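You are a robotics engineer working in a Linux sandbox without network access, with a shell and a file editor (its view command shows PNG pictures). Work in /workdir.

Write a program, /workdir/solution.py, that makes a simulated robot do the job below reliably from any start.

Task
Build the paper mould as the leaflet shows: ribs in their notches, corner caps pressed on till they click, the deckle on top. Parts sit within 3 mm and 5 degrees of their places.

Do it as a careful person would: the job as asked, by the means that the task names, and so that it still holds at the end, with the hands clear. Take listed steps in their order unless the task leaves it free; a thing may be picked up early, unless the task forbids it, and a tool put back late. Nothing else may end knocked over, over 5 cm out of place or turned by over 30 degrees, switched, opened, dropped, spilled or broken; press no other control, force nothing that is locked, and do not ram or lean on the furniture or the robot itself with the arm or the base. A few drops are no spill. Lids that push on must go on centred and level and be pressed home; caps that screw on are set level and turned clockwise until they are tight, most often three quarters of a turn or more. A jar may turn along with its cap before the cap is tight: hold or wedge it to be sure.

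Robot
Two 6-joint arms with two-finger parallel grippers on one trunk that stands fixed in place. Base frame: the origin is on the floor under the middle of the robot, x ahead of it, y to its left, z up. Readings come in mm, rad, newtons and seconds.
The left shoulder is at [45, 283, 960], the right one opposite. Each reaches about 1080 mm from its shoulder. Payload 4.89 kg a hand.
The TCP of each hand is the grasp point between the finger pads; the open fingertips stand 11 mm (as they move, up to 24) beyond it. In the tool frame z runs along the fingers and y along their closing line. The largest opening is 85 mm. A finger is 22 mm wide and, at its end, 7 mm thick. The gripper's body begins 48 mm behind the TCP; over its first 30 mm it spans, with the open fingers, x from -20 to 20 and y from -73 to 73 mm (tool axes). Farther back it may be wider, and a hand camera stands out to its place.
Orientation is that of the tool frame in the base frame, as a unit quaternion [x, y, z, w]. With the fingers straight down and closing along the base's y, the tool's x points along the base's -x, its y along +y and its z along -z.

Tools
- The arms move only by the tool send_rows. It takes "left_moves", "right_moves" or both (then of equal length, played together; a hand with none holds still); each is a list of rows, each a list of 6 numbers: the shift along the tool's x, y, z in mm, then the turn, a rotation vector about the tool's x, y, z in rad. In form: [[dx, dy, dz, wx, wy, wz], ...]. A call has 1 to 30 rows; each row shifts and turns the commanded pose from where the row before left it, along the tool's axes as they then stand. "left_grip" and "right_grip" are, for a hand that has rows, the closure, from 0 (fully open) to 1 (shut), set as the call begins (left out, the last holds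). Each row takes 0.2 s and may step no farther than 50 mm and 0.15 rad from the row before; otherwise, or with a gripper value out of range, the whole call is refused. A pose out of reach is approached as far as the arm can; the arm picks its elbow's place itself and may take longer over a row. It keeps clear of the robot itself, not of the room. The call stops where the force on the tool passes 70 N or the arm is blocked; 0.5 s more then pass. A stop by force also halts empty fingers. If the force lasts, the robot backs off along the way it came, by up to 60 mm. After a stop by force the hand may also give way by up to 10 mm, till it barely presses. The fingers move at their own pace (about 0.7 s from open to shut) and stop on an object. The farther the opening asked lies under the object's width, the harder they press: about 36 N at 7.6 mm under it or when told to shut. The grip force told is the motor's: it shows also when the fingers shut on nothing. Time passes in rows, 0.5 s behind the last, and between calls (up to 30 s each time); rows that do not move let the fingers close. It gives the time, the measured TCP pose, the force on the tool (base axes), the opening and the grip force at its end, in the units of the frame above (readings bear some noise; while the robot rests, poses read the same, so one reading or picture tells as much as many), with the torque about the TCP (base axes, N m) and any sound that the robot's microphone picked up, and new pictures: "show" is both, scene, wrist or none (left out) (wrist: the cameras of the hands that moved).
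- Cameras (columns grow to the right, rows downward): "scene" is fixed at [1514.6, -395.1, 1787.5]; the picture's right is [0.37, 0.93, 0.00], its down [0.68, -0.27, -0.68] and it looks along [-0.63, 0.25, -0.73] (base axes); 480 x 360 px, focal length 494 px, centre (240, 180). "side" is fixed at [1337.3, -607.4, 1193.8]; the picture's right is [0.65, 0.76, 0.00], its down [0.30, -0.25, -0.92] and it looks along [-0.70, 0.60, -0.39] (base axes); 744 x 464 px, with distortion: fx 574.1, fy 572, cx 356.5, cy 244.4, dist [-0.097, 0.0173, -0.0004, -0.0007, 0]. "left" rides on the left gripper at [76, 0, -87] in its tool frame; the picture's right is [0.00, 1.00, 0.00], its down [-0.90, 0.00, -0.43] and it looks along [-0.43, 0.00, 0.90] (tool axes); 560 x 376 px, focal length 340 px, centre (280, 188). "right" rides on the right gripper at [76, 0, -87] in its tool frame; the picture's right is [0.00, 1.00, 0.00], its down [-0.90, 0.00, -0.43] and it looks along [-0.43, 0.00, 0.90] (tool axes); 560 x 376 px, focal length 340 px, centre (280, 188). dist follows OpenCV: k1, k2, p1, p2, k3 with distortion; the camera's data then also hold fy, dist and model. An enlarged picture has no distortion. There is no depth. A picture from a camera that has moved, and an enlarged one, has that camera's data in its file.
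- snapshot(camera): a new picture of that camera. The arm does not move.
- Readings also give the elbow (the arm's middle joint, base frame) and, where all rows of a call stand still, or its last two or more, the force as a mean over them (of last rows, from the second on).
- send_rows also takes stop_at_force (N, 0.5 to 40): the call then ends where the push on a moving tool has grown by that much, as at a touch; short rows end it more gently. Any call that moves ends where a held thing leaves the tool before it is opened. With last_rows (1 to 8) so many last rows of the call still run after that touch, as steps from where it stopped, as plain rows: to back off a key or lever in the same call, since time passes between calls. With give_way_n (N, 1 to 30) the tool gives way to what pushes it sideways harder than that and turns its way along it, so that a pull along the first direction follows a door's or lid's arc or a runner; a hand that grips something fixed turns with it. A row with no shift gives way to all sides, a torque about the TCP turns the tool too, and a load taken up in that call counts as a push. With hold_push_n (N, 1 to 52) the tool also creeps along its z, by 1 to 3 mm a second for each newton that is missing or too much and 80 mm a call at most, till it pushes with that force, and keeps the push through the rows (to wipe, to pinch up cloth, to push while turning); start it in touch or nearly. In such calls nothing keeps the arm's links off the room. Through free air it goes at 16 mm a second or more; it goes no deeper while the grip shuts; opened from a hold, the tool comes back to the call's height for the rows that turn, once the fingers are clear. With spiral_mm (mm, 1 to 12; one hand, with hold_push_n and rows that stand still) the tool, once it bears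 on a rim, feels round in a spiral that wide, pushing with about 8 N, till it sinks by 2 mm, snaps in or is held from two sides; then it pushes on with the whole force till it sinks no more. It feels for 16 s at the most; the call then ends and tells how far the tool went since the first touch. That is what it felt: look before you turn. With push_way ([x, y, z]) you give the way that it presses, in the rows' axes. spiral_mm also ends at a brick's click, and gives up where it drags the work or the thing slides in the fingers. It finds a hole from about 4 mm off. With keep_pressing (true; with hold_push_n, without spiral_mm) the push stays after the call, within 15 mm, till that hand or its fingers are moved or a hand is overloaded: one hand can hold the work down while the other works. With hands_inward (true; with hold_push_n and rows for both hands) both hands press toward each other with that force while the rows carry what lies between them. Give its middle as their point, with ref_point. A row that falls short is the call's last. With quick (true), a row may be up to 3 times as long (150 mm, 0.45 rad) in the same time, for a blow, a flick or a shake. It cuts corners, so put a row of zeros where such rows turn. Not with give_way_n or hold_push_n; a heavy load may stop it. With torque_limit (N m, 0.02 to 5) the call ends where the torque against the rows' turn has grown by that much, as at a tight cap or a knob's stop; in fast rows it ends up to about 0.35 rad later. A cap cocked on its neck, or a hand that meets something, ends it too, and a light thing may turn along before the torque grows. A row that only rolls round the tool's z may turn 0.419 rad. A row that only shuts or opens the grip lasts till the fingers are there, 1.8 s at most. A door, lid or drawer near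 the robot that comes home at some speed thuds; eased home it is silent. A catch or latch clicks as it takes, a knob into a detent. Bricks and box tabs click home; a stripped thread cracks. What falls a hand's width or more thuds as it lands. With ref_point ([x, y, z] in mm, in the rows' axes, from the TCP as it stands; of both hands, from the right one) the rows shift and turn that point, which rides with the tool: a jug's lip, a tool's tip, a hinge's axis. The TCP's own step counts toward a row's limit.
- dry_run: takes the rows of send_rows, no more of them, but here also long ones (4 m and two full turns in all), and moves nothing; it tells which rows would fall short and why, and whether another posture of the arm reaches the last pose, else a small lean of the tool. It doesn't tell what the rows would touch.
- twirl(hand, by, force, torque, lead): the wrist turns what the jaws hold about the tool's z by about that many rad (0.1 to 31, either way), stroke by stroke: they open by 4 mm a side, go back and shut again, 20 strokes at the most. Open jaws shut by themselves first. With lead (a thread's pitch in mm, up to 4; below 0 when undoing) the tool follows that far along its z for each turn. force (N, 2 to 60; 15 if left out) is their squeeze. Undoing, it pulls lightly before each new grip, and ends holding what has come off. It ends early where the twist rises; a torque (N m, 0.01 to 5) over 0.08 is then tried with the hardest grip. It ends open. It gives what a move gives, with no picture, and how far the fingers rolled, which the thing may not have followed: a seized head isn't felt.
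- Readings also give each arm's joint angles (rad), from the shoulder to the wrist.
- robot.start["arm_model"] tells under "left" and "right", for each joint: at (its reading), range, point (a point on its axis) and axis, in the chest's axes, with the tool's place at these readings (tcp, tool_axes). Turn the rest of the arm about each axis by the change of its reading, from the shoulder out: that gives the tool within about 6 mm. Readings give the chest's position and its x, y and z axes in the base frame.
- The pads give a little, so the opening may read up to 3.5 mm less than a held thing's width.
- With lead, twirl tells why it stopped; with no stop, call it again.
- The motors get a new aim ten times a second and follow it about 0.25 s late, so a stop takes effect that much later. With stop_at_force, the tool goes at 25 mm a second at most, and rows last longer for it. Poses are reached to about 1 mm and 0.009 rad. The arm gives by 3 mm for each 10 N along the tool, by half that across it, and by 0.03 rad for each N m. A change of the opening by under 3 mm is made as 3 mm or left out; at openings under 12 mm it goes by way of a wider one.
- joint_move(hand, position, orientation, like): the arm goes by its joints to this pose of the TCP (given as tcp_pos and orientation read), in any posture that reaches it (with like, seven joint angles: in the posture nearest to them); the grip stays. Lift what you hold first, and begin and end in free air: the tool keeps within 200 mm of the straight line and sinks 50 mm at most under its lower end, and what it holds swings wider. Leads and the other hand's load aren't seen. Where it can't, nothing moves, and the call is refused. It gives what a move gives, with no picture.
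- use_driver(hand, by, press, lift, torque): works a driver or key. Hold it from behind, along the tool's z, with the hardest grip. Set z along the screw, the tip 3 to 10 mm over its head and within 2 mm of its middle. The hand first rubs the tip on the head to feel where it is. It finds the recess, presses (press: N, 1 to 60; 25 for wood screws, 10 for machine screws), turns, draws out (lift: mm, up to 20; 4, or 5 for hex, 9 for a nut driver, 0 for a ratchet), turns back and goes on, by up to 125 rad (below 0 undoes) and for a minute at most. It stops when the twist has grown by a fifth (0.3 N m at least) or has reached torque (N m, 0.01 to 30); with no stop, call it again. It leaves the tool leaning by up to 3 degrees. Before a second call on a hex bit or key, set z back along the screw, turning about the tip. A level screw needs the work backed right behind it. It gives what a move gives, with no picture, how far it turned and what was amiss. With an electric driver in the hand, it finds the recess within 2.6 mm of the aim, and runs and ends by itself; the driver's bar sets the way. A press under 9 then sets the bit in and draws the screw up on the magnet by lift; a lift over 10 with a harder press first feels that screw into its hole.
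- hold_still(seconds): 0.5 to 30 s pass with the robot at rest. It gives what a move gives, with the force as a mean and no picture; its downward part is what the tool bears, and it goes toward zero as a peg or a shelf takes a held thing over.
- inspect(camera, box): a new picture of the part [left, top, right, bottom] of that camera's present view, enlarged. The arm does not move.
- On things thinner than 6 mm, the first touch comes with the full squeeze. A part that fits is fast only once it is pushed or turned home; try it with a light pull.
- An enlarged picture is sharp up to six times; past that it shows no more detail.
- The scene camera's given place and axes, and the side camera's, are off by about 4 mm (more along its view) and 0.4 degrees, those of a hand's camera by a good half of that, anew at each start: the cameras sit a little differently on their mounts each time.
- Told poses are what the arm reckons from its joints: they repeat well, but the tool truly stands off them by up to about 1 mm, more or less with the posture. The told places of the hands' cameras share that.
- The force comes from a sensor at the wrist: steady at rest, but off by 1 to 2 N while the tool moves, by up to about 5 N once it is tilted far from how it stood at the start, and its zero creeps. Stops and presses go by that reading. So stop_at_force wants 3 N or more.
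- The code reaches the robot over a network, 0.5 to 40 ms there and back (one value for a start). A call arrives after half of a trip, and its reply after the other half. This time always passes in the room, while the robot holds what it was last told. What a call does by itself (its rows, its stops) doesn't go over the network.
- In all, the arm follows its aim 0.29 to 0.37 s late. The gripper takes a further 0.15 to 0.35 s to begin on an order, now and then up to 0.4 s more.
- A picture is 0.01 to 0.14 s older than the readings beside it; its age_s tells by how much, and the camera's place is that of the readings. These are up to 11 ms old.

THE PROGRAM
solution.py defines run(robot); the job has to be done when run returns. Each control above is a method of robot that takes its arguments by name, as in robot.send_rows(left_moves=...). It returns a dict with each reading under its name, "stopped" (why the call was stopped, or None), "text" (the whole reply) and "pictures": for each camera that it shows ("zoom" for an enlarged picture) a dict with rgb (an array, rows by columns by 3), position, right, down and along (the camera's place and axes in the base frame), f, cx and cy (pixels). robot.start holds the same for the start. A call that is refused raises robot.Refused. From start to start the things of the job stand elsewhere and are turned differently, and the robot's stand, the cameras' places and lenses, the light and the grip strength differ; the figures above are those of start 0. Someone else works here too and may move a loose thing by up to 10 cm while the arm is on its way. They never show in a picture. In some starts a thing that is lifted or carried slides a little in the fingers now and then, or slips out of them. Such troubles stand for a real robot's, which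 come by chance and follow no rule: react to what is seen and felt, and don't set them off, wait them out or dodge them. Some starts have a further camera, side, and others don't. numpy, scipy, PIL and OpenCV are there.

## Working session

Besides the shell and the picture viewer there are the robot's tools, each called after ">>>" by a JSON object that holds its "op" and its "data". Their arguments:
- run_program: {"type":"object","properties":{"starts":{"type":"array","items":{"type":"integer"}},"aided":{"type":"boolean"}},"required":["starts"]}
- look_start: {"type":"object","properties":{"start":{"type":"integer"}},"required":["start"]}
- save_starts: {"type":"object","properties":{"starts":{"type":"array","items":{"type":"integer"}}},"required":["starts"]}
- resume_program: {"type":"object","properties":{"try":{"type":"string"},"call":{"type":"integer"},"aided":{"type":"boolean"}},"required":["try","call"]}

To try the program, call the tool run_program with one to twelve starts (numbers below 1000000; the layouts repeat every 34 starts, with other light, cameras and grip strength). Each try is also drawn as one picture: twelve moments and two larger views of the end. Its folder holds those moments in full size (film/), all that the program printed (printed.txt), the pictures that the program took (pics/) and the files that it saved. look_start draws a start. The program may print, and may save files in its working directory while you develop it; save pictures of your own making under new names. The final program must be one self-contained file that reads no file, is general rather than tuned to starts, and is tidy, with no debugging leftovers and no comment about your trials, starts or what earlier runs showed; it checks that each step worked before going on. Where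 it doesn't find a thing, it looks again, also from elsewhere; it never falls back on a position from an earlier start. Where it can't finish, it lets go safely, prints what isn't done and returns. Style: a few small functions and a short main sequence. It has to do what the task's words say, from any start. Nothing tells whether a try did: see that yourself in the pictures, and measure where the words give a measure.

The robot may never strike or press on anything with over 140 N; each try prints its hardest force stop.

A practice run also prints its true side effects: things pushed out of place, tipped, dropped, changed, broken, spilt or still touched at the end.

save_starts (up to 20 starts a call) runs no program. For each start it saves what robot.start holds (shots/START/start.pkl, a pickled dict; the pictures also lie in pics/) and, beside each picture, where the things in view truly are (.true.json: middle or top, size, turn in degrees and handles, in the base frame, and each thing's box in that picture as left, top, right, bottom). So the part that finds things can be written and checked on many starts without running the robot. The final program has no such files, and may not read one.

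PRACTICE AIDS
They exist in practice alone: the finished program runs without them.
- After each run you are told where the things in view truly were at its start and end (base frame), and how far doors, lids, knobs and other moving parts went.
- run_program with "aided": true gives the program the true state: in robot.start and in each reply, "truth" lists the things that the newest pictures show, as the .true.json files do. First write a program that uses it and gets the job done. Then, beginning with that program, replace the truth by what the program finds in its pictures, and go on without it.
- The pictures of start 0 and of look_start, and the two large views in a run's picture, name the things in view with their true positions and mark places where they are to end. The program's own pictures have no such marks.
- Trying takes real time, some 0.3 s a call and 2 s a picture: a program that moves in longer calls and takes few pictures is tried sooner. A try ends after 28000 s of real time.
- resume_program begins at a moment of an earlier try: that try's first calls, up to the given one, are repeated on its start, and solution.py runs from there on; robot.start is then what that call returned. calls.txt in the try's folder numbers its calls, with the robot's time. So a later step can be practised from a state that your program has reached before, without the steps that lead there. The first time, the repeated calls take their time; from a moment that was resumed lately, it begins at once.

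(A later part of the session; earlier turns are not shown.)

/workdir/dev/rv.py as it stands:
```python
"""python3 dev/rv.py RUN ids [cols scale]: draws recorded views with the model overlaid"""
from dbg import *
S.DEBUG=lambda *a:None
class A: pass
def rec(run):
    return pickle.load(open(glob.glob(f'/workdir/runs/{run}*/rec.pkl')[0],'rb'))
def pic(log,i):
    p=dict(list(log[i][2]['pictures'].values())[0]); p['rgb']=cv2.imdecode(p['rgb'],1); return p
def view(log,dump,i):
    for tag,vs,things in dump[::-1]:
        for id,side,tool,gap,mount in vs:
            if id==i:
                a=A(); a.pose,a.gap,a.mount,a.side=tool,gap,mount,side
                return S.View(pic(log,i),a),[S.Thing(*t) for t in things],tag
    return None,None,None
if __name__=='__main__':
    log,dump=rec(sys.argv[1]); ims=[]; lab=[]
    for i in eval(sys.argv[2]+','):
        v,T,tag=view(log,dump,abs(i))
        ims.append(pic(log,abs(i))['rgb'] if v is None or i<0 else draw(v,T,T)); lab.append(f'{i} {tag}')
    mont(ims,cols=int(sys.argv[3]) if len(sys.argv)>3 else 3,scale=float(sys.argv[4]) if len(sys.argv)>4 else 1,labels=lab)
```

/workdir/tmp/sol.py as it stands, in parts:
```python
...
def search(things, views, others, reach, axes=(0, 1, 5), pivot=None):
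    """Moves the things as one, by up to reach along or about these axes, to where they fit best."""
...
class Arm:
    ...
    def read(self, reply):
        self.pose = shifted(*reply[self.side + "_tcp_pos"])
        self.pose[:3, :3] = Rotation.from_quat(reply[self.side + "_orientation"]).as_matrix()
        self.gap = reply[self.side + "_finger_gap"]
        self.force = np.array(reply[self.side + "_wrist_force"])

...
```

View /workdir/tmp/a.png

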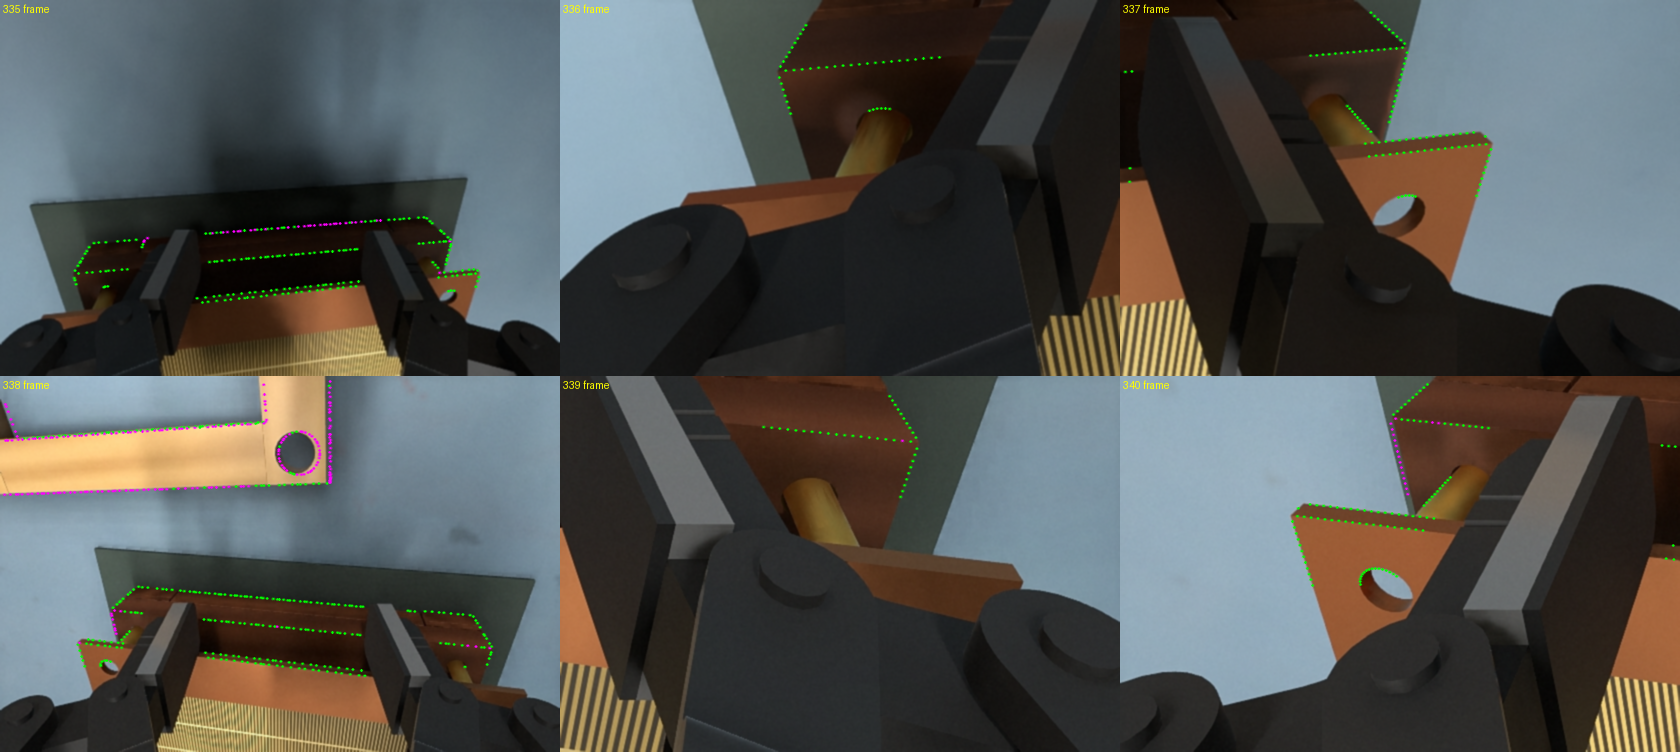

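```bash
cd /workdir; cat src/a_geom.py
```

```text
"""Builds the paper mould: two side rails, two end rails, four ribs, screen, four caps, deckle.

All parts are found with the hand cameras. Before a part is set down, it and its seat are measured
in the same pictures, so that the errors of arm and camera cancel. Units: mm, rad, N.
"""
import copy
import itertools
from functools import lru_cache, partial

import cv2
import numpy as np
from scipy.spatial.transform import Rotation

UP = np.array([0.0, 0.0, 1.0])


class Trouble(Exception):
    """A step did not work out."""


# ---------------------------------------------------------------- poses (4 x 4 matrices)

def shifted(x=0.0, y=0.0, z=0.0):
    pose = np.eye(4)
    pose[:3, 3] = x, y, z
    return pose


def turned(x=0.0, y=0.0, z=0.0):
    pose = np.eye(4)
    pose[:3, :3] = Rotation.from_rotvec([x, y, z]).as_matrix()
    return pose


def stepped(step):
    """The pose of a shift and a rotation vector."""
    return shifted(*step[:3]) @ turned(*step[3:])


def step_between(a, b):
    """The shift and rotation vector, in a's axes, that lead from a to b."""
    d = np.linalg.inv(a) @ b
    return np.r_[d[:3, 3], Rotation.from_matrix(d[:3, :3]).as_rotvec()]


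def lying(x, y, z, yaw):
    return shifted(x, y, z) @ turned(z=yaw)


def raised(pose, height):
    return shifted(z=height) @ pose


def yaw_of(pose):
    return np.arctan2(pose[1, 0], pose[0, 0])


def levelled(pose):
    return lying(*pose[:3, 3], yaw_of(pose))


def apply(pose, points):
    """The points as moved by the pose, or by each of several poses."""
    moved = np.asarray(points, float) @ np.swapaxes(pose[..., :3, :3], -1, -2)
    return moved + (pose[:3, 3] if pose.ndim == 2 else pose[:, None, :3, 3])


def unit(v):
    return v / np.maximum(np.linalg.norm(v, axis=-1, keepdims=True), 1e-9)


FINGERS_DOWN = turned(y=np.pi)


# ---------------------------------------------------------------- shapes of the parts

def box(x0, x1, y0, y1, z0, z1):
    return np.array([[x0, y0, z0], [x1, y1, z1]], float)


def box_distance(points, boxes):
    """Distance of each point to the nearest box, negative inside."""
    out = np.maximum(boxes[:, 0] - points[..., None, :], points[..., None, :] - boxes[:, 1])
    return (np.linalg.norm(np.maximum(out, 0), axis=-1) + np.minimum(out.max(-1), 0)).min(-1)


class Shape:
    """A solid made of boxes and upright posts (x, y, radius, foot, top), with rims (x, y, z, radius).

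    Its origin is under its middle and its length lies along x.
    """

    def __init__(self, boxes=(), posts=(), rims=()):
        self.posts = list(posts)
        self.boxes = np.array(boxes, float).reshape(-1, 2, 3)
        cores = [box(x - r, x + r, y - r, y + r, z0, z1) for x, y, r, z0, z1 in posts]
        self.solid = np.array(list(boxes) + cores)
        self.half, self.frame = np.abs(self.solid[:, :, :2]).max((0, 1)), np.eye(4)
        edges = [self._box_edges(b) for b in self.boxes] + [self._rim_edges(*rim) for rim in rims]
        self.edges = np.vstack(edges)
        self.rank = (np.arange(len(self.edges)) * 0.618034) % 1

    def _box_edges(self, b):
        """Points and directions, a millimetre apart, where this box gives the solid an edge."""
        found = []
        for axis, i, j in itertools.product(range(3), (0, 1), (0, 1)):
            u, v = (axis + 1) % 3, (axis + 2) % 3
            along = np.arange(b[0, axis] + 1, b[1, axis] - 0.9)
            edge = np.zeros((len(along), 6))
            edge[:, axis], edge[:, u], edge[:, v], edge[:, 3 + axis] = along, b[i, u], b[j, v], 1
            around = [s * np.eye(3)[u] + t * np.eye(3)[v] for s in (-0.1, 0.1) for t in (-0.1, 0.1)]
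            filled = sum(box_distance(edge[:, :3] + d, self.boxes) <= 0 for d in around)
            found.append(edge[filled == 1])
        return np.vstack(found)

    @staticmethod
    def _rim_edges(x, y, z, radius):
        a = np.linspace(0, 2 * np.pi, int(12 * radius), endpoint=False)
        c, s = np.cos(a), np.sin(a)
        return np.c_[x + radius * c, y + radius * s, z + 0 * a, -s, c, 0 * a]

    def _placed(self, edges):
        return np.c_[apply(self.frame, edges[:, :3]), edges[:, 3:] @ self.frame[:3, :3].T]

    @lru_cache(maxsize=None)
    def rolled(self, quarters):
        """The shape as it lies after so many quarter turns about x; its frame leads from this one to it."""
        turn, shape = turned(x=quarters * np.pi / 2), copy.copy(self)
        if quarters:
            corners = apply(turn, (self.boxes if len(self.boxes) else self.solid).reshape(-1, 3))
            shape.frame = shifted(0, -(corners.min(0) + corners.max(0))[1] / 2, -corners.min(0)[2]) @ turn
            shape.boxes, shape.solid = (np.sort(apply(shape.frame, b), axis=1) for b in (self.boxes, self.solid))
            shape.edges = shape._placed(self.edges)
        return shape

    def outline(self, eye, density):
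        """That share of the edge points, with the flanks and near feet of the posts as seen from the eye."""
        found, eye = [np.zeros((0, 6))], apply(np.linalg.inv(self.frame), eye)
        for x, y, radius, z0, z1 in self.posts:
            to_eye = eye[:2] - (x, y)
            off = np.linalg.norm(to_eye)
            if off > 4 * radius:
                foot = self._rim_edges(x, y, z0, radius)[::int(np.ceil(1.5 / density))]
                found.append(foot[(foot[:, :2] - (x, y)) @ to_eye > 0.3 * radius * off])
                z = np.arange(z0 + 1, z1 - 0.5, 0.7 / min(density, 1))
                for side in (-1, 1):
                    a = np.arctan2(to_eye[1], to_eye[0]) + side * np.arccos(radius / off)
                    flank = np.tile([x + radius * np.cos(a), y + radius * np.sin(a), 0, 0, 0, 1], (len(z), 1))
                    flank[:, 2] = z
                    found.append(flank)
        return np.vstack([self.edges[self.rank < density], self._placed(np.vstack(found))])


PIN_X, PIN_Y = 94.0, 69.0
CORNERS = [(sx * PIN_X, sy * PIN_Y) for sx in (-1, 1) for sy in (-1, 1)]
NOTCHES = (-51.0, -17.0, 17.0, 51.0)
NOTCH_FLOOR, FRAME_HEIGHT, PIN_TOP, SCREEN_THICKNESS = 8.0, 22.0, 34.0, 2.5
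MAT_THICKNESS, REST_HEIGHT, CAP_HEIGHT = 2.0, 16.0, 15.5


def side_rail_shape():
    """Its notches open towards +y."""
    cuts = [-82.5] + [x + d for x in NOTCHES for d in (-4.4, 4.4)] + [82.5]
    teeth = [box(a, b, -1, 11, NOTCH_FLOOR, 22) for a, b in zip(cuts[::2], cuts[1::2])]
    body = [box(-82.5, 82.5, -11, -1, 0, 22), box(-82.5, 82.5, -1, 11, 0, NOTCH_FLOOR),
            box(-105, -82.5, -11, 11, 0, 11), box(82.5, 105, -11, 11, 0, 11)]
    return Shape(body + teeth, posts=[(x, 0, 3, 11, 31) for x in (-PIN_X, PIN_X)],
                 rims=[(x, 0, PIN_TOP, 1.8) for x in (-PIN_X, PIN_X)])


SHAPES = {
    "mat": Shape([box(-125, 125, -100, 100, MAT_THICKNESS - 0.7, MAT_THICKNESS)]),
    "screen": Shape([box(-105, 105, -80, 80, 0, SCREEN_THICKNESS)],
                    rims=[(x, y, SCREEN_THICKNESS, 3.5) for x, y in CORNERS]),
    "deckle": Shape([box(-105, 105, -80, -58, 0, 13), box(-105, 105, 58, 80, 0, 13),
                     box(-105, -83, -58, 58, 0, 13), box(83, 105, -58, 58, 0, 13)],
                    rims=[(x, y, 13, 7.5) for x, y in CORNERS]),
    "side rail": side_rail_shape(),
    "end rail": Shape([box(-80, 80, -11, 11, 11, 22), box(-57.5, 57.5, -11, 11, 0, 11)],
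                      rims=[(x, 0, z, 3.5) for x in (-PIN_Y, PIN_Y) for z in (11, 22)]),
    "rib": Shape([box(-68.5, 68.5, -4, 4, 0, 14)]),
    "cap": Shape(posts=[(0, 0, 6.5, 0, 11)], rims=[(0, 0, CAP_HEIGHT, 4.0)]),
    "pin": Shape(posts=[(0, 0, 3, -1, 6.5)], rims=[(0, 0, PIN_TOP - FRAME_HEIGHT - SCREEN_THICKNESS, 1.8)]),
}
SECTIONS = {"side rail": (22, 22), "end rail": (22, 22), "rib": (8, 14), "cap": (13, 11), "deckle": (22, 13)}


class Thing:
    """Something of a known kind at a pose; roll counts the quarter turns by which it has fallen over."""

    def __init__(self, kind, pose, roll=0):
        self.kind, self.pose, self.roll = kind, pose, roll

    def at(self, pose):
        return Thing(self.kind, pose, self.roll)

    @property
    def shape(self):
        return SHAPES[self.kind].rolled(self.roll)

    @property
    def width(self):
        return SECTIONS[self.kind][self.roll % 2]

    @property
    def height(self):
        return SECTIONS[self.kind][1 - self.roll % 2]

    @property
    def leans(self):
        return np.abs(self.pose[2, :2]) @ self.shape.half > 3

    @property
    def settled(self):
        """Its pose, made level unless it leans."""
        return self.pose if self.leans else levelled(self.pose)

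    @property
    def place(self):
        return self.pose[:3, 3]

    @property
    def radius(self):
        return np.linalg.norm(self.shape.half)

    @property
    def outline(self):
        """Points along its edges."""
        return apply(self.pose, self.shape.edges[self.shape.rank < max(0.1, 12 / len(self.shape.rank)), :3])

    def distance(self, points):
        return box_distance(apply(np.linalg.inv(self.pose), points), self.shape.solid)

    def plan_distance(self, points):
        """Distance as seen from above."""
        return box_distance(apply(np.linalg.inv(levelled(self.pose)), points)[..., :2], self.shape.solid[:, :, :2])

    def top_at(self, points):
        """The height of its top over each of the points, or 0 where it is not there."""
        local, solid = apply(np.linalg.inv(levelled(self.pose)), points)[..., None, :2], self.shape.solid
        over = ((local >= solid[:, 0, :2]) & (local <= solid[:, 1, :2])).all(-1)
        return (over * (self.place[2] + solid[:, 1, 2])).max(-1)


def fingertip_reach(gap):
    """How far the fingertips stand beyond the TCP at this opening."""
    return np.interp(gap, [0, 22, 34, 50, 68, 85], [24, 24, 23, 20.6, 16.7, 11])


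def finger_boxes(gap):
    """Pads, finger backs and knuckles in the tool's frame."""
    tip, y = fingertip_reach(gap), gap / 2
    one = np.array([box(-11, 11, y, y + 8, tip - 38, tip), box(-8, 8, y, y + 15, tip - 44, tip - 5),
                    box(-15, 15, y, y + 29, -60, tip - 40)])
    other = one.copy()
    other[:, :, 1] = -one[:, ::-1, 1]
    return np.vstack([one, other])
```

```bash
cd /workdir; grep -h "screen hold" runs/02[1-8]_*/log.txt | cut -c1-200 | sort | uniq -c | sort -rn | head; grep -l "screen hold" runs/02[1-8]_*/log.txt | wc -l
```

```text
      2 #327 screen hold (P[-116.    0.   14.][180.   0. 180.] P[116.  -0.  14.][180.   0.  -0.])
      2 #310 screen hold (P[116.   0.  14.][180.   0.  -0.] P[-116.    0.   14.][180.   0. 180.])
      2 #287 screen hold (P[ 0. 91. 14.][180.   0.  90.] P[ -0. -91.  14.][-180.    0.  -90.])
      2 #284 screen hold (P[116.   0.  14.][180.   0.  -0.] P[-116.    0.   14.][180.   0. 180.])
      2 #265 screen hold (P[116.   0.  14.][180.   0.  -0.] P[-116.    0.   14.][180.   0. 180.])
      1 #476 screen hold (P[116.   0.  14.][180.   0.  -0.] P[-116.    0.   14.][180.   0. 180.])
      1 #453 screen hold (P[116.   0.  14.][180.   0.  -0.] P[-116.    0.   14.][180.   0. 180.])
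      1 #407 screen hold (P[-116.    0.   14.][180.   0. 180.] P[116.  -0.  14.][180.   0.  -0.])
      1 #401 screen hold (P[116.   0.  14.][180.   0.  -0.] P[-116.    0.   14.][180.   0. 180.])
      1 #397 screen hold (P[-116.    0.   14.][180.   0. 180.] P[116.  -0.  14.][180.   0.  -0.])
60
```

```bash
cd /workdir; for f in runs/02[1-8]_*/log.txt; do h=$(grep -m1 "screen hold" $f | cut -d' ' -f4- | cut -c1-45); t=$(grep threaded $f | awk '{printf "%s ", $4}'); echo "$h | $t | $(dirname $f | cut -d/ -f2)"; done | grep -v '\[180.   0. 180.\]\|\[180.   0.  -0.\]' | sort; python3 - <<'E'
import glob,re
n=0
for f in sorted(glob.glob('/workdir/runs/02[1-8]_*/log.txt')):
    s=open(f).read()
    m=re.search('screen hold (.*)',s)
    if m and ' 14.]' not in m.group(1): print(f,m.group(1),re.findall('threaded (.*)',s))
E
```

```text
 |  | 022_start123
 |  | 023_start127
 |  | 023_start129
 |  | 023_start131
 |  | 023_start133
 |  | 025_start13
 |  | 025_start2
 |  | 025_start22
 |  | 025_start7
 |  | 026_start38
 |  | 027_start139
(P[ 0. 91. 14.][180.   0.  90.] P[ -0. -91.   | -0.30  | 024_start123
(P[ 0. 91. 14.][180.   0.  90.] P[ -0. -91.   | 0.00  | 022_start122
(P[ 0. 91. 14.][180.   0.  90.] P[ -0. -91.   | 0.20  | 023_start124
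(P[ 0. 91. 14.][180.   0.  90.] P[ -0. -91.   | 0.40  | 022_start121
(P[ 0. 91. 14.][180.   0.  90.] P[ -0. -91.   | 0.70  | 021_start107
(P[ 0. 91. 14.][180.   0.  90.] P[ -0. -91.   | 0.70  | 023_start128
(P[ 0. 91. 14.][180.   0.  90.] P[ -0. -91.   | 0.80  | 023_start125
(P[ 0. 91. 14.][180.   0.  90.] P[ -0. -91.   | 1.20  | 027_start141
(P[ 0. 91. 14.][180.   0.  90.] P[ -0. -91.   | 1.70  | 028_start155
(P[ 0. 91. 14.][180.   0.  90.] P[ -0. -91.   | 14.00 0.90  | 026_start22
(P[ 0. 91. 14.][180.   0.  90.] P[ -0. -91.   | 3.80  | 024_start131
(P[ 1.5 91.   9.7][-171.4    0.    90. ] P[   | 0.80  | 021_start100
(P[-116.    -1.5    9.7][171.4   0.  180. ] P | 5.70  | 022_start118
(P[-116.    -1.5    9.7][171.4   0.  180. ] P | 9.20 5.00 3.00  | 028_start152
/workdir/runs/021_start100/log.txt (P[ 1.5 91.   9.7][-171.4    0.    90. ] P[  1.5 -91.    9.7][171.4   0.  -90. ]) ['17.43 0.80']
/workdir/runs/022_start118/log.txt (P[-116.    -1.5    9.7][171.4   0.  180. ] P[116.   -1.5   9.7][-171.4    0.    -0. ]) ['17.79 5.70']
/workdir/runs/028_start152/log.txt (P[-116.    -1.5    9.7][171.4   0.  180. ] P[116.   -1.5   9.7][-171.4    0.    -0. ]) ['18.23 9.20', '17.82 5.00', '17.67 3.00']
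```

```bash
cd /workdir; cat dev/scr.py; cat dev/wrap.py; cat src/c_arm.py
```

```text
from rv import *
import multiprocessing as mp
def views_in(log,vs):
    out=[]
    for id,side,tool,gap,mount in vs:
        a=A(); a.pose,a.gap,a.mount,a.side=tool,gap,mount,side
        out.append(S.View(pic(log,id),a))
    return out
def old(screen,views,parts):
    S.search([screen], views[:1], [], 3.0)
    return S.fit([screen], views, parts, S.SCREEN_SPREAD)
def new(screen,views,parts):
    S.search([screen], views[:1], [], 3.0)
    return S.fit([screen], views, parts, [3,3,3,0.012,0.012,0.02], (4,3,2.5,2,1.5,1,0.6,0.4))
def new2(screen,views,parts):
    S.search([screen], views[:1], [], 3.0)
    return S.fit([screen], views, parts, [3,3,3,0.02,0.02,0.02], (4,3,2.5,2,1.5,1,0.6,0.4))
def job(run):
    log,dump=rec(run); E=[d for d in dump if d[0]=='screen'][-2:]; res=[]
    if len(E)<2: return run,None
    for proc in (old,new,new2):
        holes=[];sup=[];zs=[]
        for tag,vs,things in E:
            T=[S.Thing(*t) for t in things]; screen=[t for t in T if t.kind=='screen'][0]
            V=views_in(log,vs); sup.append(proc(screen,V,T))
            near=sorted(([x,y,0] for x,y in S.CORNERS),key=lambda p:np.linalg.norm(S.apply(screen.pose,p)-V[0].tool[:3,3]))[:2]
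            h=S.apply(screen.pose,near); holes.append(h); zs.append(h[:,2].mean()-V[0].tool[2,3])
        d=holes[0].mean(0)-holes[1].mean(0); span=np.linalg.norm(d[:2]); span-=188 if span>160 else 138
        res.append((min(sup),span,*zs))
    return run,np.array(res)
if __name__=='__main__':
    runs=[d.split('/')[-1] for d in sorted(glob.glob('/workdir/runs/02[2-7]_*'))]
    R=[]
    with mp.Pool(4) as p:
        for run,r in p.imap(job,runs):
            if r is not None: R.append(r); print(run,*[f"| {a:.2f} {b:5.1f} {c:5.1f} {d:5.1f}" for a,b,c,d in r])
    R=np.array(R); print(R.mean(0).round(2)); print(R.std(0).round(2))


# ======== dev wrapper
import pickle, traceback, time
np.set_printoptions(precision=2, suppress=True, linewidth=220)
_D = {"bench": None, "n": 0, "rec": None, "dump": []}
def _fmt(a):
    if isinstance(a, Thing): return f"<{a.kind}{"~"*a.roll} {a.place.round(1)} {np.degrees(yaw_of(a.pose)):.1f}>"
    if isinstance(a, View): return f"v{a.id}"
    if isinstance(a, np.ndarray) and a.shape == (4, 4): return f"P{a[:3,3].round(1)}{Rotation.from_matrix(a[:3,:3]).as_euler('xyz',degrees=True).round(1)}"
    if isinstance(a, np.ndarray) and a.shape == (6,): return f"[{a[0]:.2f} {a[1]:.2f} {a[2]:.2f}|{a[3]*1e3:.0f} {a[4]*1e3:.0f} {a[5]*1e3:.1f}]"
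    if isinstance(a, (list, tuple)): return "(" + " ".join(_fmt(x) for x in a) + ")"
    if isinstance(a, (float, np.floating)): return f"{a:.2f}"
    return str(a).replace("\n", " ")
_vinit = View.__init__
def _vi(self, picture, arm):
    _vinit(self, picture, arm)
    self.id = len(_D["rec"].log) - 1 if _D["rec"] else -1
View.__init__ = _vi
def DEBUG(tag, *args):
    if tag == "bench": _D["bench"] = args[0]; return
    b = _D["bench"]
    if tag == "trials": args = (args[0], " ".join(f"{t[0]:.2f}/{t[1]:.2f}" for t in args[1]))
    if tag == "built": args = args[1:]
    views = [v for a in args for v in (a if isinstance(a, list) else [a]) if isinstance(v, View)]
    if views and b:
        _D["dump"].append((tag, [(v.id, v.arm.side, v.tool, v.gap, v.arm.mount) for v in views], [(t.kind, t.pose, t.roll) for t in b.parts]))
    print(f"#{len(_D['rec'].log) - 1}", tag, *[_fmt(a) for a in args], file=_D["out"], flush=True)
class Recorder:
    def __init__(s, robot):
        s._r = robot; s.start = robot.start; s.Refused = robot.Refused; s.log = []; s.keep('start', {}, robot.start)
    def keep(s, n, kw, r):
        r = dict(r)
        r['pictures'] = {k: {**p, 'rgb': cv2.imencode('.png', np.asarray(p['rgb']))[1]} for k, p in (r.get('pictures') or {}).items()}
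        s.log.append((n, kw, r))
    def __getattr__(s, name):
        f = getattr(s._r, name)
        def call(**kw):
            r = f(**kw); s.keep(name, kw, r)
            if r.get("stopped") and "stop_at_force" not in kw: DEBUG("STOPPED", r["stopped"])
            for line in r["text"].split("\n"):
                if "sound" in line or "heard" in line: DEBUG("SOUND", line)
            return r
        return call
_run = run
def run(robot):
    _D["rec"] = Recorder(robot); _D["out"] = open("log.txt", "w"); t0 = time.time()
    try:
        _run(_D["rec"])
    except Exception:
        DEBUG("CRASH", traceback.format_exc()); print(traceback.format_exc()[-400:])
    DEBUG("end", _D["rec"].log[-1][2].get("t"), time.time() - t0, time.process_time())
    pickle.dump((_D["rec"].log, _D["dump"]), open("rec.pkl", "wb"))


# ---------------------------------------------------------------- the arms

UPPER_ARM, FOREARM, WRIST_OFFSET, WRIST_LINK, HAND_LENGTH = 425.0, 392.0, 134.0, 100.0, 242.0
ROLL_LIMIT, SHOULDER_SWEEP, TRUNK_RADIUS = 2.95, 235.0, 95.0
HAND_BALLS = [[0, 0, -190, 48], [0, 0, -130, 45], [0, 45, -60, 26], [0, -45, -60, 26], [76, 0, -92, 26]]
TRAVEL_HEIGHT, LOAD_HEIGHT = 80.0, 46.0


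def glide(a, b, pace, long_way=False, count=1):
    """Poses from a to b, at most pace mm apart; the tool tilts and turns about the upright evenly on the way."""
    change = b @ np.linalg.inv(a)
    axis = np.cross(UP, change[:3, 2])
    tilt = unit(axis) * np.arctan2(np.linalg.norm(axis), change[2, 2])
    turn = yaw_of(turned(*-tilt) @ change)
    tilt = tilt @ turned(z=turn)[:3, :3]
    turn -= long_way * np.copysign(2 * np.pi, turn)
    way = b[:3, 3] - a[:3, 3]
    count = max(count, int(np.ceil(np.linalg.norm(way) / pace)),
                int(np.ceil((abs(turn) + np.linalg.norm(tilt)) / min(0.14, max(pace, 12) / 200))))
    t = np.arange(1, count + 1)[:, None] / count
    poses = np.tile(np.eye(4), (count, 1, 1))
    poses[:, :3, :3] = (Rotation.from_rotvec(t * turn * UP) * Rotation.from_rotvec(t * tilt)
                        * Rotation.from_matrix(a[:3, :3])).as_matrix()
    poses[:, :3, 3] = a[:3, 3] + t * way
    return list(poses)


def distance_between(balls, others):
    """For each moment, how far two arms given as balls stay apart."""
    apart = np.linalg.norm(balls[:, :, None, :3] - others[:, None, :, :3], axis=3)
    return (apart - balls[:, :, None, 3] - others[:, None, :, 3]).min((1, 2))


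class Arm:
    """One arm: its readings, the pose it was last told (aim), its camera and its reach."""

    def __init__(self, bench, side):
        self.bench, self.side, self.sign = bench, side, 1 if side == "left" else -1
        start = bench.robot.start
        model = start["arm_model"][side]
        self.base = np.add(model["point"][0], start["chest position"])
        self.read(start)
        self.aim = self.pose
        tool = self.pose.copy()
        tool[:3, :3] = Rotation.from_matrix(np.transpose(model["tool_axes"])).as_matrix()
        self.told_mount = np.linalg.inv(tool) @ camera_pose(start["pictures"][side])
        self.mount = self.told_mount
        self.held = self.grip = self.origin = self.table_blue = None
        self.home, self.parked = shifted(330, self.sign * 500, bench.table + 370) @ FINGERS_DOWN, False

    @property
    def load(self):
        """The pose of the held part."""
        return self.pose @ np.linalg.inv(self.grip)

    def read(self, reply):
        self.pose = shifted(*reply[self.side + "_tcp_pos"])
        self.pose[:3, :3] = Rotation.from_quat(reply[self.side + "_orientation"]).as_matrix()
        self.gap = reply[self.side + "_finger_gap"]
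        self.force = np.array(reply[self.side + "_wrist_force"])

    def view(self, around=None, zoom=3.0):
        """Takes a picture, or an enlarged one around a point."""
        robot = self.bench.robot
        if around is None:
            picture = robot.snapshot(camera=self.side)["pictures"][self.side]
        else:
            whole = View(robot.start["pictures"][self.side], self)
            half = np.rint(whole.size / zoom / 2)
            middle = np.rint(np.clip(whole.project(around), half, whole.size - half))
            frame = [int(v) for v in np.r_[middle - half, middle + half]]
            picture = robot.inspect(camera=self.side, box=frame)["pictures"]["zoom"]
        self.pose = self.pose.copy()
        self.pose[:3, :3] = (camera_pose(picture) @ np.linalg.inv(self.told_mount))[:3, :3]
        return View(picture, self)

    def posture(self, poses, gap=85.0):
        """For each pose: spare reach, the last joint's angle, and the arm as balls (x, y, z, radius)."""
        poses = np.asarray(poses)
        ahead, back = poses[:, :3, 2], -poses[:, :3, 0]
        wrist = poses[:, :3, 3] - HAND_LENGTH * ahead - self.base
        inward = -self.sign * WRIST_OFFSET
        heading = (np.arctan2(wrist[:, 1], wrist[:, 0])
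                   - np.arcsin(np.clip(inward / np.hypot(wrist[:, 0], wrist[:, 1]), -1, 1)))
        out = np.c_[np.cos(heading), np.sin(heading), 0 * heading]
        across = np.cross(UP, out)
        link = unit(np.cross(ahead, across))
        roll = np.arctan2((np.cross(link, back) * ahead).sum(1), (link * back).sum(1))
        end = wrist - WRIST_LINK * link - inward * across
        forward, span = (end * out).sum(1), np.linalg.norm(end, axis=1)
        lift = np.arctan2(end[:, 2], forward) + np.arccos(np.clip(
            (UPPER_ARM ** 2 + span ** 2 - FOREARM ** 2) / (2 * UPPER_ARM * span), -1, 1))
        elbow = UPPER_ARM * (np.cos(lift)[:, None] * out + np.sin(lift)[:, None] * UP)
        joints = [(elbow + (end - elbow) * t, 50) for t in (0.2, 0.4, 0.6, 0.8)]
        joints += [(end, 62), (end + inward * across, 58), (wrist, 55)]
        balls = [np.c_[self.base + centre, np.full(len(poses), radius)] for centre, radius in joints]
        hand = HAND_BALLS + [[0, side * min(gap / 2 + 6, 45), -5, 18] for side in (-1, 1)]
        balls += [np.c_[poses[:, :3] @ np.r_[ball[:3], 1], np.full(len(poses), ball[3])] for ball in hand]
        spare = np.minimum(UPPER_ARM + FOREARM - span, np.minimum(span - 150, forward - 60))
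        return spare, roll, np.stack(balls, 1)

    def can_take(self, poses, spare=10.0, gap=85.0):
        """Which of these poses are in reach, clear of the table, the leaflet, the trunk and the other shoulder."""
        left, roll, balls = self.posture(poses, gap)
        low = (balls[:, :-2, 2] - balls[:, :-2, 3]).min(1) < self.bench.table + 12
        room = (self.bench.leaflet_gap(balls[..., :3]) - balls[..., 3]).min(1)
        if self.held:
            room = np.minimum(room, self.bench.leaflet_gap(self.load_points(poses)).min(1))
        shoulder, trunk = ((np.linalg.norm(balls[..., :2] - axis, axis=2) - balls[..., 3]).min(1)
                           for axis in (self.base[:2] * [1, -1], 0))
        clear = ~low & (room > 6) & (shoulder > SHOULDER_SWEEP) & (trunk > TRUNK_RADIUS)
        return (left > spare) & (np.abs(roll) < ROLL_LIMIT) & clear

    def load_points(self, poses):
        """The held part's outline with the tool at each of these poses."""
        return apply(np.asarray(poses), self.held.at(np.linalg.inv(self.grip)).outline)

    def leg(self, a, b, pace, long_way=False):
        """The poses from a to b, or None if the arm cannot pass through them."""
        if np.allclose(a, b) and not long_way:
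            return []
        poses = glide(a, b, pace, long_way)
        smooth = np.abs(np.diff(self.posture([a] + poses)[1])).max() < 1
        return poses if smooth and self.can_take(poses, 3).all() else None

    def stops_over(self, pose):
        """The pose lifted over the top of all parts, and further stops that are higher or nearer the shoulder."""
        sunk = LOAD_HEIGHT - self.load_points([pose])[..., 2].min() if self.held else -np.inf
        top = raised(pose, max(0, self.bench.table + max(TRAVEL_HEIGHT - pose[2, 3], sunk)))
        inward = unit((self.base - top[:3, 3]) * [1, 1, 0])
        stops = [shifted(*tuck * inward + rise * UP) @ top for rise in (0, 80, 250) for tuck in (0, 120, 260, -120)]
        return top, [stop for stop in stops if self.leg(top, stop, 45.0) is not None]

    def route(self, goal, pace):
        """Poses that lead up, across and down to the goal, by the shortest way that the arm can take."""
        (first, outs), (last, ins) = self.stops_over(self.aim), self.stops_over(goal)
        ways = [([first, a, b, last], long_way) for a in outs for b in ins for long_way in (False, True)]
        ways.sort(key=lambda way: np.linalg.norm(np.diff(way[0], axis=0)[:, :3, 3], axis=1).sum() + 150 * way[1])
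        for (_, a, b, _), long_way in ways:
            across = self.leg(a, b, pace, long_way)
            if across is not None:
                ends = [glide(p, q, pace) if not np.allclose(p, q) else []
                        for p, q in ((self.aim, first), (first, a), (b, last), (last, goal))]
                return ends[0] + ends[1] + across + ends[2] + ends[3]
        return None

    def rows(self, poses):
        steps = [step_between(a, b) for a, b in zip([self.aim] + poses, poses)]
        return [[float(v) for v in step] for step in steps]

    def follow(self, poses, **options):
        """Plays the poses; gives the reason if a call was stopped."""
        for i in range(0, len(poses), 30):
            stopped = self.bench.send({self: poses[i:i + 30]}, **options)
            if stopped:
                return stopped
        return None

    def travel(self, goal, pace=45.0, together=False):
        """Goes to the goal over the top of all parts, once the other arm is out of the way."""
        for other in self.bench.arms:
            if other is not self and not other.parked and not together:
                other.park()
        poses = self.route(goal, pace)
        if poses is None and goal is not self.home:
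            self.park()
            poses = self.route(goal, pace)
        self.parked = False
        stopped = "it finds no way" if poses is None else self.follow(poses)
        if stopped:
            raise Trouble(f"the {self.side} arm did not get to {goal[:3, 3].round()}: {stopped}")

    def catch_up(self):
        """In free air, takes over the way that the tool has crept under a push."""
        self.aim = self.pose

    def slide(self, goal, pace=20.0, **options):
        return self.follow(glide(self.aim, goal, pace), **options)

    def rise(self, height, pace=20.0, **options):
        return self.slide(raised(self.aim, height), pace, **options)

    def set_gap(self, gap):
        self.bench.send({self: [self.aim]}, **{self.side + "_grip": float(np.clip(1 - gap / 85, 0, 1))})

    def park(self):
        self.travel(self.home, together=True)
        self.parked = True

    def outlook(self, point, distance, towards=UP):
        """The best pose from which the camera sees the point from about this way, and its cost."""
        looks = []
        for lean, way, roll in itertools.product((0, 0.2, 0.44, 0.7), range(8), range(12)):
            if lean or not way:
                camera = turned(*(lean * np.array([np.cos(way * np.pi / 4), np.sin(way * np.pi / 4), 0])))
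                looks.append(camera @ turned(z=roll * np.pi / 6) @ FINGERS_DOWN @ shifted(z=-distance))
        looks = shifted(*point) @ turned(*np.cross(UP, towards)) @ np.array(looks)
        poses = looks @ np.linalg.inv(self.mount)
        change = Rotation.from_matrix(self.aim[:3, :3].T @ poses[:, :3, :3]).magnitude()
        cost = np.arccos(np.clip(-looks[:, :3, 2] @ towards, -1, 1)) + 0.08 * change + 0.4 * (1 + poses[:, 2, 2])
        cost[~self.can_take(poses, 15) | (poses[:, 2, 3] < self.bench.table + 85)] = np.inf
        return poses[cost.argmin()], cost.min()
```

```bash
cd /workdir; cat src/d_bench.py src/b_fit.py
```

```text
# ---------------------------------------------------------------- the bench and what lies on it

KIT = ["side rail"] * 2 + ["end rail"] * 2 + ["rib"] * 4 + ["screen"] + ["cap"] * 4 + ["deckle"]
TABLE_HEIGHT, LEAFLET_HEIGHT, LEAFLET_SLOPE = 740.0, 265.0, 1.1
LEAFLET_BOXES = box(-225, 225, 0, 300, -150, 2)[None]
CALIBRATION_VIEWS = [(-1.9, 0, 230), (0, 0, 230), (1.9, 0, 230), (1.57, 0.45, 190), (0, 0.45, 190), (0, -0.1, 160)]


class Bench:
    """The robot and what it knows: mat, leaflet, free ground, loose parts and parts in place."""

    def __init__(self, robot):
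        self.robot, self.table, self.heard = robot, TABLE_HEIGHT, []
        self.arms = [Arm(self, side) for side in ("left", "right")]
        self.mat = self.leaflet = self.plan = self.ground = self.at_hand = None
        self.loose, self.built, self.setbacks, self.dice = [], {}, 0, np.random.default_rng(0)

    @property
    def parts(self):
        return self.loose + list(self.built.values())

    @property
    def site(self):
        """The ground that the frame will cover."""
        return Thing("screen", self.mat.pose)

    @property
    def loose_screen(self):
        return next((part for part in self.loose if part.kind == "screen"), None)

    def nearest_arm(self, point):
        return min(self.arms, key=lambda arm: np.linalg.norm(arm.base - point))

    def send(self, paths, **options):
        """Plays lists of poses on one or both arms; gives the reason if the call was stopped."""
        reply = self.robot.send_rows(**{arm.side + "_moves": arm.rows(p) for arm, p in paths.items()}, **options)
        for arm in self.arms:
            arm.read(reply)
        stopped = reply["stopped"] or ("out of reach" if "out of reach" in reply["text"] else None)
        for arm, poses in paths.items():
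            arm.aim = arm.pose if stopped else poses[-1]
        self.heard.append(str(reply.get("heard")))
        return stopped

    def clicked(self):
        return "snap" in "".join(self.heard)

    def whim(self, count):
        """Random extra costs that grow with the step's setbacks, so that a failed choice is not just repeated."""
        return (self.dice.random(count) + self.dice.random()) * max(0, self.setbacks - 1) * 2

    def leaflet_gap(self, points):
        """Distance to the leaflet; till that is found, to the height of its top."""
        if self.leaflet is None:
            return points[..., 2] - self.table - LEAFLET_HEIGHT
        return box_distance(apply(np.linalg.inv(self.leaflet @ turned(x=LEAFLET_SLOPE)), points), LEAFLET_BOXES)

    def look_at(self, arm, point, distance, towards=UP):
        """A view of the point, in a list that is empty if the arm cannot get one."""
        pose, cost = arm.outlook(point, distance, towards)
        if np.isinf(cost):
            return []
        arm.travel(pose)
        return [arm.view()]

    def sweep(self, xs, ys, distance):
        """Views down on a grid of table points: the first row by the left arm, the last by the right."""
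        views = []
        for arm, y in zip((self.arms[0], self.arms[1]), ys):
            for x in xs:
                views += self.look_at(arm, np.array([x, y, self.table]), distance)
        return views

    def find_workplace(self):
        """Finds the mat and the leaflet from high above; gives the views."""
        for arm in self.arms:
            arm.rise(self.table + 370 - arm.aim[2, 3], 45.0)
        views = []
        for xs, ys in (((330, 560, 790, 1000), (170, -160)), ((440, 670, 900), (300, -30))):
            views += self.sweep(xs, ys, 460)
            for arm in self.arms:
                pixels = np.vstack([view.rgb.reshape(-1, 3)[::7] for view in views if view.arm is arm])
                arm.table_blue = np.median(pixels[warmth(pixels / 150) < np.percentile(warmth(pixels / 150), 12)], 0)
            plan, mat = Plan(views, (680, 100, self.table), (450, 420)), Thing("mat", None)
            green, table = plan.field(is_mat), plan.field(is_table)
            score, x, y, yaw = plan.matches(outline_pattern(mat.shape.solid), mat.radius,
                                            green + 0.3 * plan.field(is_part), 1 - green, 1)[0]
            sheet = plan.matches(leaflet_pattern, 270, plan.field(is_paper), table, 1, 1.2)[0]
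            DEBUG("workplace", score, x, y, yaw, sheet)
            if score > 0.35 and sheet[0] > 0.12:
                mat.pose = lying(x, y, self.table, yaw)
                self.mat, self.leaflet = mat, lying(*sheet[1:3], self.table, sheet[3])
                return views
        raise Trouble("the mat and the leaflet were not found")

    def calibrate_cameras(self, overview):
        """Looks at the mat from several ways, to learn its place and how the cameras truly sit."""
        views = []
        for arm in self.arms[::-1]:
            way = self.mat.place - arm.base
            for yaw, pitch, height in CALIBRATION_VIEWS:
                for back in (0, 60, 120):
                    pose = (lying(*self.mat.place - back * unit(way * [1, 1, 0]), np.arctan2(way[1], way[0]) + yaw)
                            @ shifted(z=height) @ FINGERS_DOWN @ turned(y=pitch))
                    if arm.can_take([pose], 15)[0]:
                        arm.travel(pose)
                        views.append(arm.view())
                        break
        fitting = calibrate([self.mat], views + best_views(self.mat, overview, 4))
        DEBUG("calibration", fitting, self.mat.pose, [step_between(arm.told_mount, arm.mount) for arm in self.arms])
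        if fitting < 0.4:
            raise Trouble("the cameras could not be set on the mat")
        self.mat.pose, self.table = levelled(self.mat.pose), self.mat.place[2]
        return views

    def search_views(self, near):
        """Ever further sets of views: round a point, if one is given, then of the whole table."""
        if near is not None:
            yield [view for x, y in ((-70, -60), (70, -60), (70, 60), (-70, 60))
                   for view in self.look_at(self.nearest_arm(near), np.r_[near[:2] + (x, y), self.table], 280)]
        for xs, ys, distance in (((-260, -20, 220, 400), (90, -150), 400), ((-330, -170, 0, 170, 330), (40, -200), 300),
                                 ((-250, -80, 90, 260), (160, -80), 300)):
            yield self.sweep(self.mat.place[0] + xs, self.mat.place[1] + ys, distance)

    def find_missing_parts(self, views=(), near=None):
        """Looks for the parts whose places are not known, till all are found."""
        seen = []
        for more in itertools.chain([views], self.search_views(near)):
            seen += more
            if seen:
                plan = Plan(seen, (*self.mat.place[:2] + (40, 20), self.table + 8), (500, 340))
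                self.loose += find_parts(self.missing(), plan, seen, self.parts, self.table)
                self.plan = self.plan or plan
            if not self.missing():
                break
        DEBUG("loose", self.loose, self.missing())

    def side_views(self, thing):
        """Slanting views of a thing from both its sides, with enlarged ones of a cap."""
        views = []
        for side in (-1, 1):
            towards = np.cos(0.5) * UP + side * np.sin(0.5) * levelled(thing.pose)[:3, 1]
            sight = thing.place + 8 * UP, 215 + thing.radius / 2, towards
            arm = min(self.arms, key=lambda arm: arm.outlook(*sight)[1] + 0.2 * arm.parked)
            for view in self.look_at(arm, *sight):
                views += [view, arm.view(sight[0], 3.0)] if thing.kind == "cap" else [view]
        return views

    def find_lost_part(self, kind, near):
        """Looks round a point for a part that may have fallen: from above, then from its sides."""
        views, others = next(self.search_views(near)), self.parts + [self.mat]
        fitting, part = find_fallen(kind, near, views, others, self.table) if views else (0, None)
        for doubt in (1.0, 0.75):
            if part and fitting <= doubt:
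                views += self.side_views(part)
                fitting, part = find_fallen(kind, part.place, views, others, self.table)
        DEBUG("lost", fitting, part and part.roll, part and part.pose, views)
        if fitting > 0.5:
            self.loose.append(part)

    def missing(self):
        kinds = list(KIT)
        for part in self.parts:
            kinds.remove(part.kind)
        return kinds

    def map_ground(self):
        """Notes, for each cell of the plan, how far the bare table reaches round it."""
        bare = self.plan.field(is_table) > 0.5
        for thing in self.parts + [self.mat]:
            off = thing.plan_distance(self.plan.points)
            if thing.kind != "screen":
                bare |= off < 7
        bare = cv2.morphologyEx(np.uint8(bare), cv2.MORPH_CLOSE, np.ones((3, 3), np.uint8))
        self.ground = Plan.CELL * cv2.distanceTransform(np.pad(bare, 1), cv2.DIST_L2, 3)[1:-1, 1:-1]

    def room_at(self, points):
        cells = np.rint((points[..., :2] - self.plan.points[0, 0, :2]) / Plan.CELL).astype(int)
        cells = np.clip(cells, 0, np.array(self.ground.shape[::-1]) - 1)
        return self.ground[cells[..., 1], cells[..., 0]]

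    def label_contrast(self, rail):
        """How much more brass the middle of the rail's outer face looks than the rest of it."""
        label = apply(rail.pose, [[x, -11.8, z] for x in range(-22, 23, 2) for z in range(6, 17, 2)])
        wood = apply(rail.pose, [[s * x, -11.2, z] for s in (-1, 1) for x in range(34, 60, 2) for z in range(6, 17, 2)])
        for lean, arm in itertools.product((0.7, 0.45), sorted(self.arms, key=lambda a: np.linalg.norm(a.base - rail.place))):
            towards = np.cos(lean) * UP - np.sin(lean) * rail.pose[:3, 1]
            for view in self.look_at(arm, rail.place + 11 * UP, 240, towards):
                search([rail], [view], self.parts, 3.0)
                fit([rail], [view], self.parts, LYING_SPREAD)
                view, shades = arm.view(rail.place + 11 * UP, 2.5), []
                for points in (label, wood):
                    shown = view.shows(points, [part for part in self.parts if part is not rail])
                    if shown.mean() > 0.3 and unit(rail.place - view.camera[:3, 3]) @ rail.pose[:3, 1] > 0.25:
                        red, green, blue = (view.colours(view.project(points[shown]))[:, 0] / arm.table_blue).T
                        shades.append(np.median((green - blue) / (red + green + blue + 0.05)))
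                DEBUG("label", shades, view)
                if len(shades) == 2:
                    return shades[0] - shades[1]
        return None

    def labelled_rail(self):
        rails = [part for part in self.loose if part.kind == "side rail"]
        contrasts = [self.label_contrast(rail) for rail in rails]
        known = [c for c in contrasts if c is not None]
        if not known:
            raise Trouble("the side rails' outer faces could not be seen")
        return rails[int(np.argmax([0.06 if c is None else c for c in contrasts]))]


# ---------------------------------------------------------------- fitting shapes to pictures

def camera_pose(picture):
    pose = shifted(*picture["position"])
    axes = np.column_stack([picture[k] for k in ("right", "down", "along")])
    pose[:3, :3] = Rotation.from_matrix(axes).as_matrix()
    return pose


class View:
    """A picture from a hand's camera, with the tool's pose and opening at that time."""

    def __init__(self, picture, arm):
        self.arm, self.tool, self.gap = arm, arm.pose, arm.gap
        self.f, self.centre = picture["f"], np.array([picture["cx"], picture["cy"]]) - 0.5
        self.rgb = cv2.GaussianBlur(np.asarray(picture["rgb"], np.float32), (0, 0), 0.8)
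        self.size = np.array(self.rgb.shape[1::-1])

    @property
    def camera(self):
        return self.tool @ self.arm.mount

    def project(self, points):
        local = apply(np.linalg.inv(self.camera), points)
        return self.centre + self.f * local[..., :2] / np.maximum(local[..., 2:], 1.0)

    def inside(self, pixels, margin=0.0):
        return np.all((pixels >= margin) & (pixels <= self.size - 1 - margin), axis=-1)

    def hides(self, pose, boxes, points):
        """Which points lie behind these boxes."""
        back = np.linalg.inv(pose)
        eye, ends = apply(back, self.camera[:3, 3]), apply(back, points)
        rays = (ends - eye) * (1 - 0.3 / np.linalg.norm(ends - eye, axis=1, keepdims=True)) + 1e-9
        a, b = (boxes[:, 0] - eye) / rays[:, None], (boxes[:, 1] - eye) / rays[:, None]
        near, far = np.minimum(a, b).max(2), np.maximum(a, b).min(2)
        return ((near < far) & (near < 1) & (far > 0)).any(1)

    def behind_fingers(self, points, margin=1.0):
        return self.hides(self.tool, finger_boxes(self.gap) + [[-margin], [margin]], points)

    def shows(self, points, things):
        """Which points are in the picture, hidden neither by the fingers nor by these things."""
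        shown = self.inside(self.project(points), 4) & ~self.behind_fingers(points)
        for thing in things:
            if shown.any() and np.linalg.norm(points - thing.place, axis=1).min() < thing.radius + 70:
                shown[shown] = ~self.hides(thing.pose, thing.shape.solid + [[-0.9], [0.9]], points[shown])
        return shown

    def colours(self, pixels):
        maps = np.float32(pixels).reshape(len(pixels), -1, 2)
        return cv2.remap(self.rgb, maps[..., 0], maps[..., 1], cv2.INTER_LINEAR, borderMode=cv2.BORDER_REPLICATE)


class Edges:
    """The edge points of a thing that one view shows, and the picture's contrast across them."""

    def __init__(self, thing, view, others=()):
        self.thing, self.view = thing, view
        eye = apply(np.linalg.inv(thing.pose), view.camera[:3, 3])
        edges = thing.shape.outline(eye, view.f / np.linalg.norm(eye) / 4)
        edges = edges[view.shows(apply(thing.pose, edges[:, :3]), [other for other in others if other is not thing])]
        hidden = view.hides(thing.pose, thing.shape.boxes, apply(thing.pose, edges[:, :3]))
        self.points, self.ways = edges[~hidden, :3], edges[~hidden, 3:]

    def measure(self, reach, pivot=None):
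        """Samples the contrast up to reach (mm) either side, and how the edges move with the poses."""
        view, pivot = self.view, self.thing.pose if pivot is None else pivot
        to_camera = np.linalg.inv(view.camera) @ self.thing.pose
        local = apply(to_camera, self.points)
        planes = np.cross(local, self.ways @ to_camera[:3, :3].T)
        planes /= np.linalg.norm(planes[:, :2], axis=1, keepdims=True)
        normals, push = planes[:, :2], planes * view.f / local[:, 2:]
        self.by_mount = -np.c_[push, np.cross(local, push)]
        to_pivot = np.linalg.inv(pivot) @ view.camera
        push = push @ to_pivot[:3, :3].T
        self.by_pose = np.c_[push, np.cross(apply(to_pivot, local), push)]
        self.scale = view.f / np.median(local[:, 2])
        self.reach = max(2.5, reach * self.scale)
        self.offsets = np.arange(-int(self.reach) - 2, int(self.reach) + 3.0)
        line = view.project(apply(self.thing.pose, self.points))[:, None] + self.offsets[:, None] * normals[:, None]
        along = normals[:, None, ::-1] * [1.3, -1.3]
        colour = sum(view.colours(line + k * along) for k in (-1, 0, 1)) / 3
        slope = np.gradient(colour, axis=1)
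        grey = slope.mean(2, keepdims=True)
        change = np.sqrt(grey[..., 0] ** 2 + 1.5 * ((slope - grey) ** 2).sum(2))
        self.contrast = change / (40 + colour.mean((1, 2))[:, None])

    def nearest(self):
        """For each point, the offset (px) of the likeliest edge in the picture and its weight."""
        c = self.contrast
        left, mid, right = c[:, :-2], c[:, 1:-1], c[:, 2:]
        worth = ((mid >= left) & (mid > right)) * mid * np.exp(-1.5 * (self.offsets[1:-1] / self.reach) ** 2)
        at = np.arange(len(c)), worth.argmax(1)
        fraction = (right[at] - left[at]) / np.maximum(4 * mid[at] - 2 * left[at] - 2 * right[at], 1e-6)
        weight = (worth[at] > 0) * mid[at] ** 2 / (mid[at] ** 2 + 0.03 ** 2)
        return self.offsets[1:-1][at[1]] + np.clip(fraction, -1, 1), weight

    def equations(self):
        offset, weight = self.nearest()
        weight = weight / (1 + (offset / max(0.7, 0.4 * self.reach)) ** 2) ** 2
        return offset, weight * min(0.3, 45 / len(weight))

    def score(self, steps, blur):
        """How much contrast the edges would meet after each of these steps of the pose."""
        c = cv2.dilate(np.float32(self.contrast ** 2 / (self.contrast ** 2 + 0.05 ** 2)),
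                       np.ones((1, 2 * int(blur * self.scale) + 1), np.uint8))
        at = np.rint(np.float32(steps) @ np.float32(self.by_pose.T) - self.offsets[0]).astype(np.int32)
        return c[np.arange(len(c)), np.clip(at, 0, len(self.offsets) - 1)].sum(1)


def edges_in(things, views, others):
    found = [Edges(thing, view, others) for thing in things for view in views]
    return [e for e in found if len(e.points) >= 6]


def support(edges):
    """The share of the edge points that have an edge in the picture just where they should."""
    shares = []
    for e in edges:
        e.measure(0.5)
        offset, weight = e.nearest()
        shares.append((weight > 0.2) & (np.abs(offset) < max(0.9, 0.35 * e.scale)))
    return float(np.concatenate(shares).mean()) if shares else 0.0


def move_together(things, pivot, step):
    """Moves the things as one body, by a step in the pivot's axes; gives the moved pivot."""
    moved = pivot @ stepped(step)
    for thing in things:
        thing.pose = moved @ np.linalg.inv(pivot) @ thing.pose
    return moved


def search(things, views, others, reach, axes=(0, 1, 5), pivot=None):
    """Moves the things as one, by up to reach along or about these axes, to where they fit best."""
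    edges, pivot = edges_in(things, views, others), things[0].pose if pivot is None else pivot
    if not edges:
        return
    steps = np.zeros((13 ** len(axes), 6))
    steps[:, axes] = list(itertools.product(np.linspace(-reach, reach, 13), repeat=len(axes)))
    worth = 1 - 0.02 * (steps ** 2).sum(1) / reach ** 2
    steps[:, 3:] /= max(things[0].radius, 40)
    for e in edges:
        e.measure(2 * reach, pivot)
    worth *= sum(e.score(steps, reach / 10) for e in edges)
    move_together(things, pivot, steps[worth.argmax()])


def fit(things, views, others, spread, reaches=(1.5, 1.0, 0.6, 0.4), pivot=None):
    """Refines the pose of things that move as one, known to within spread; gives the support."""
    edges, pivot = edges_in(things, views, others), things[0].pose if pivot is None else pivot
    prior, start = np.diag(1 / np.square(spread)), pivot
    for reach in reaches if edges else ():
        lhs, rhs = prior.copy(), -prior @ step_between(start, pivot)
        for e in edges:
            e.measure(reach, pivot)
            offset, weight = e.equations()
            lhs += e.by_pose.T * weight @ e.by_pose
            rhs += e.by_pose.T * weight @ offset
        pivot = move_together(things, pivot, np.linalg.solve(lhs, rhs))
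    return support(edges)
```

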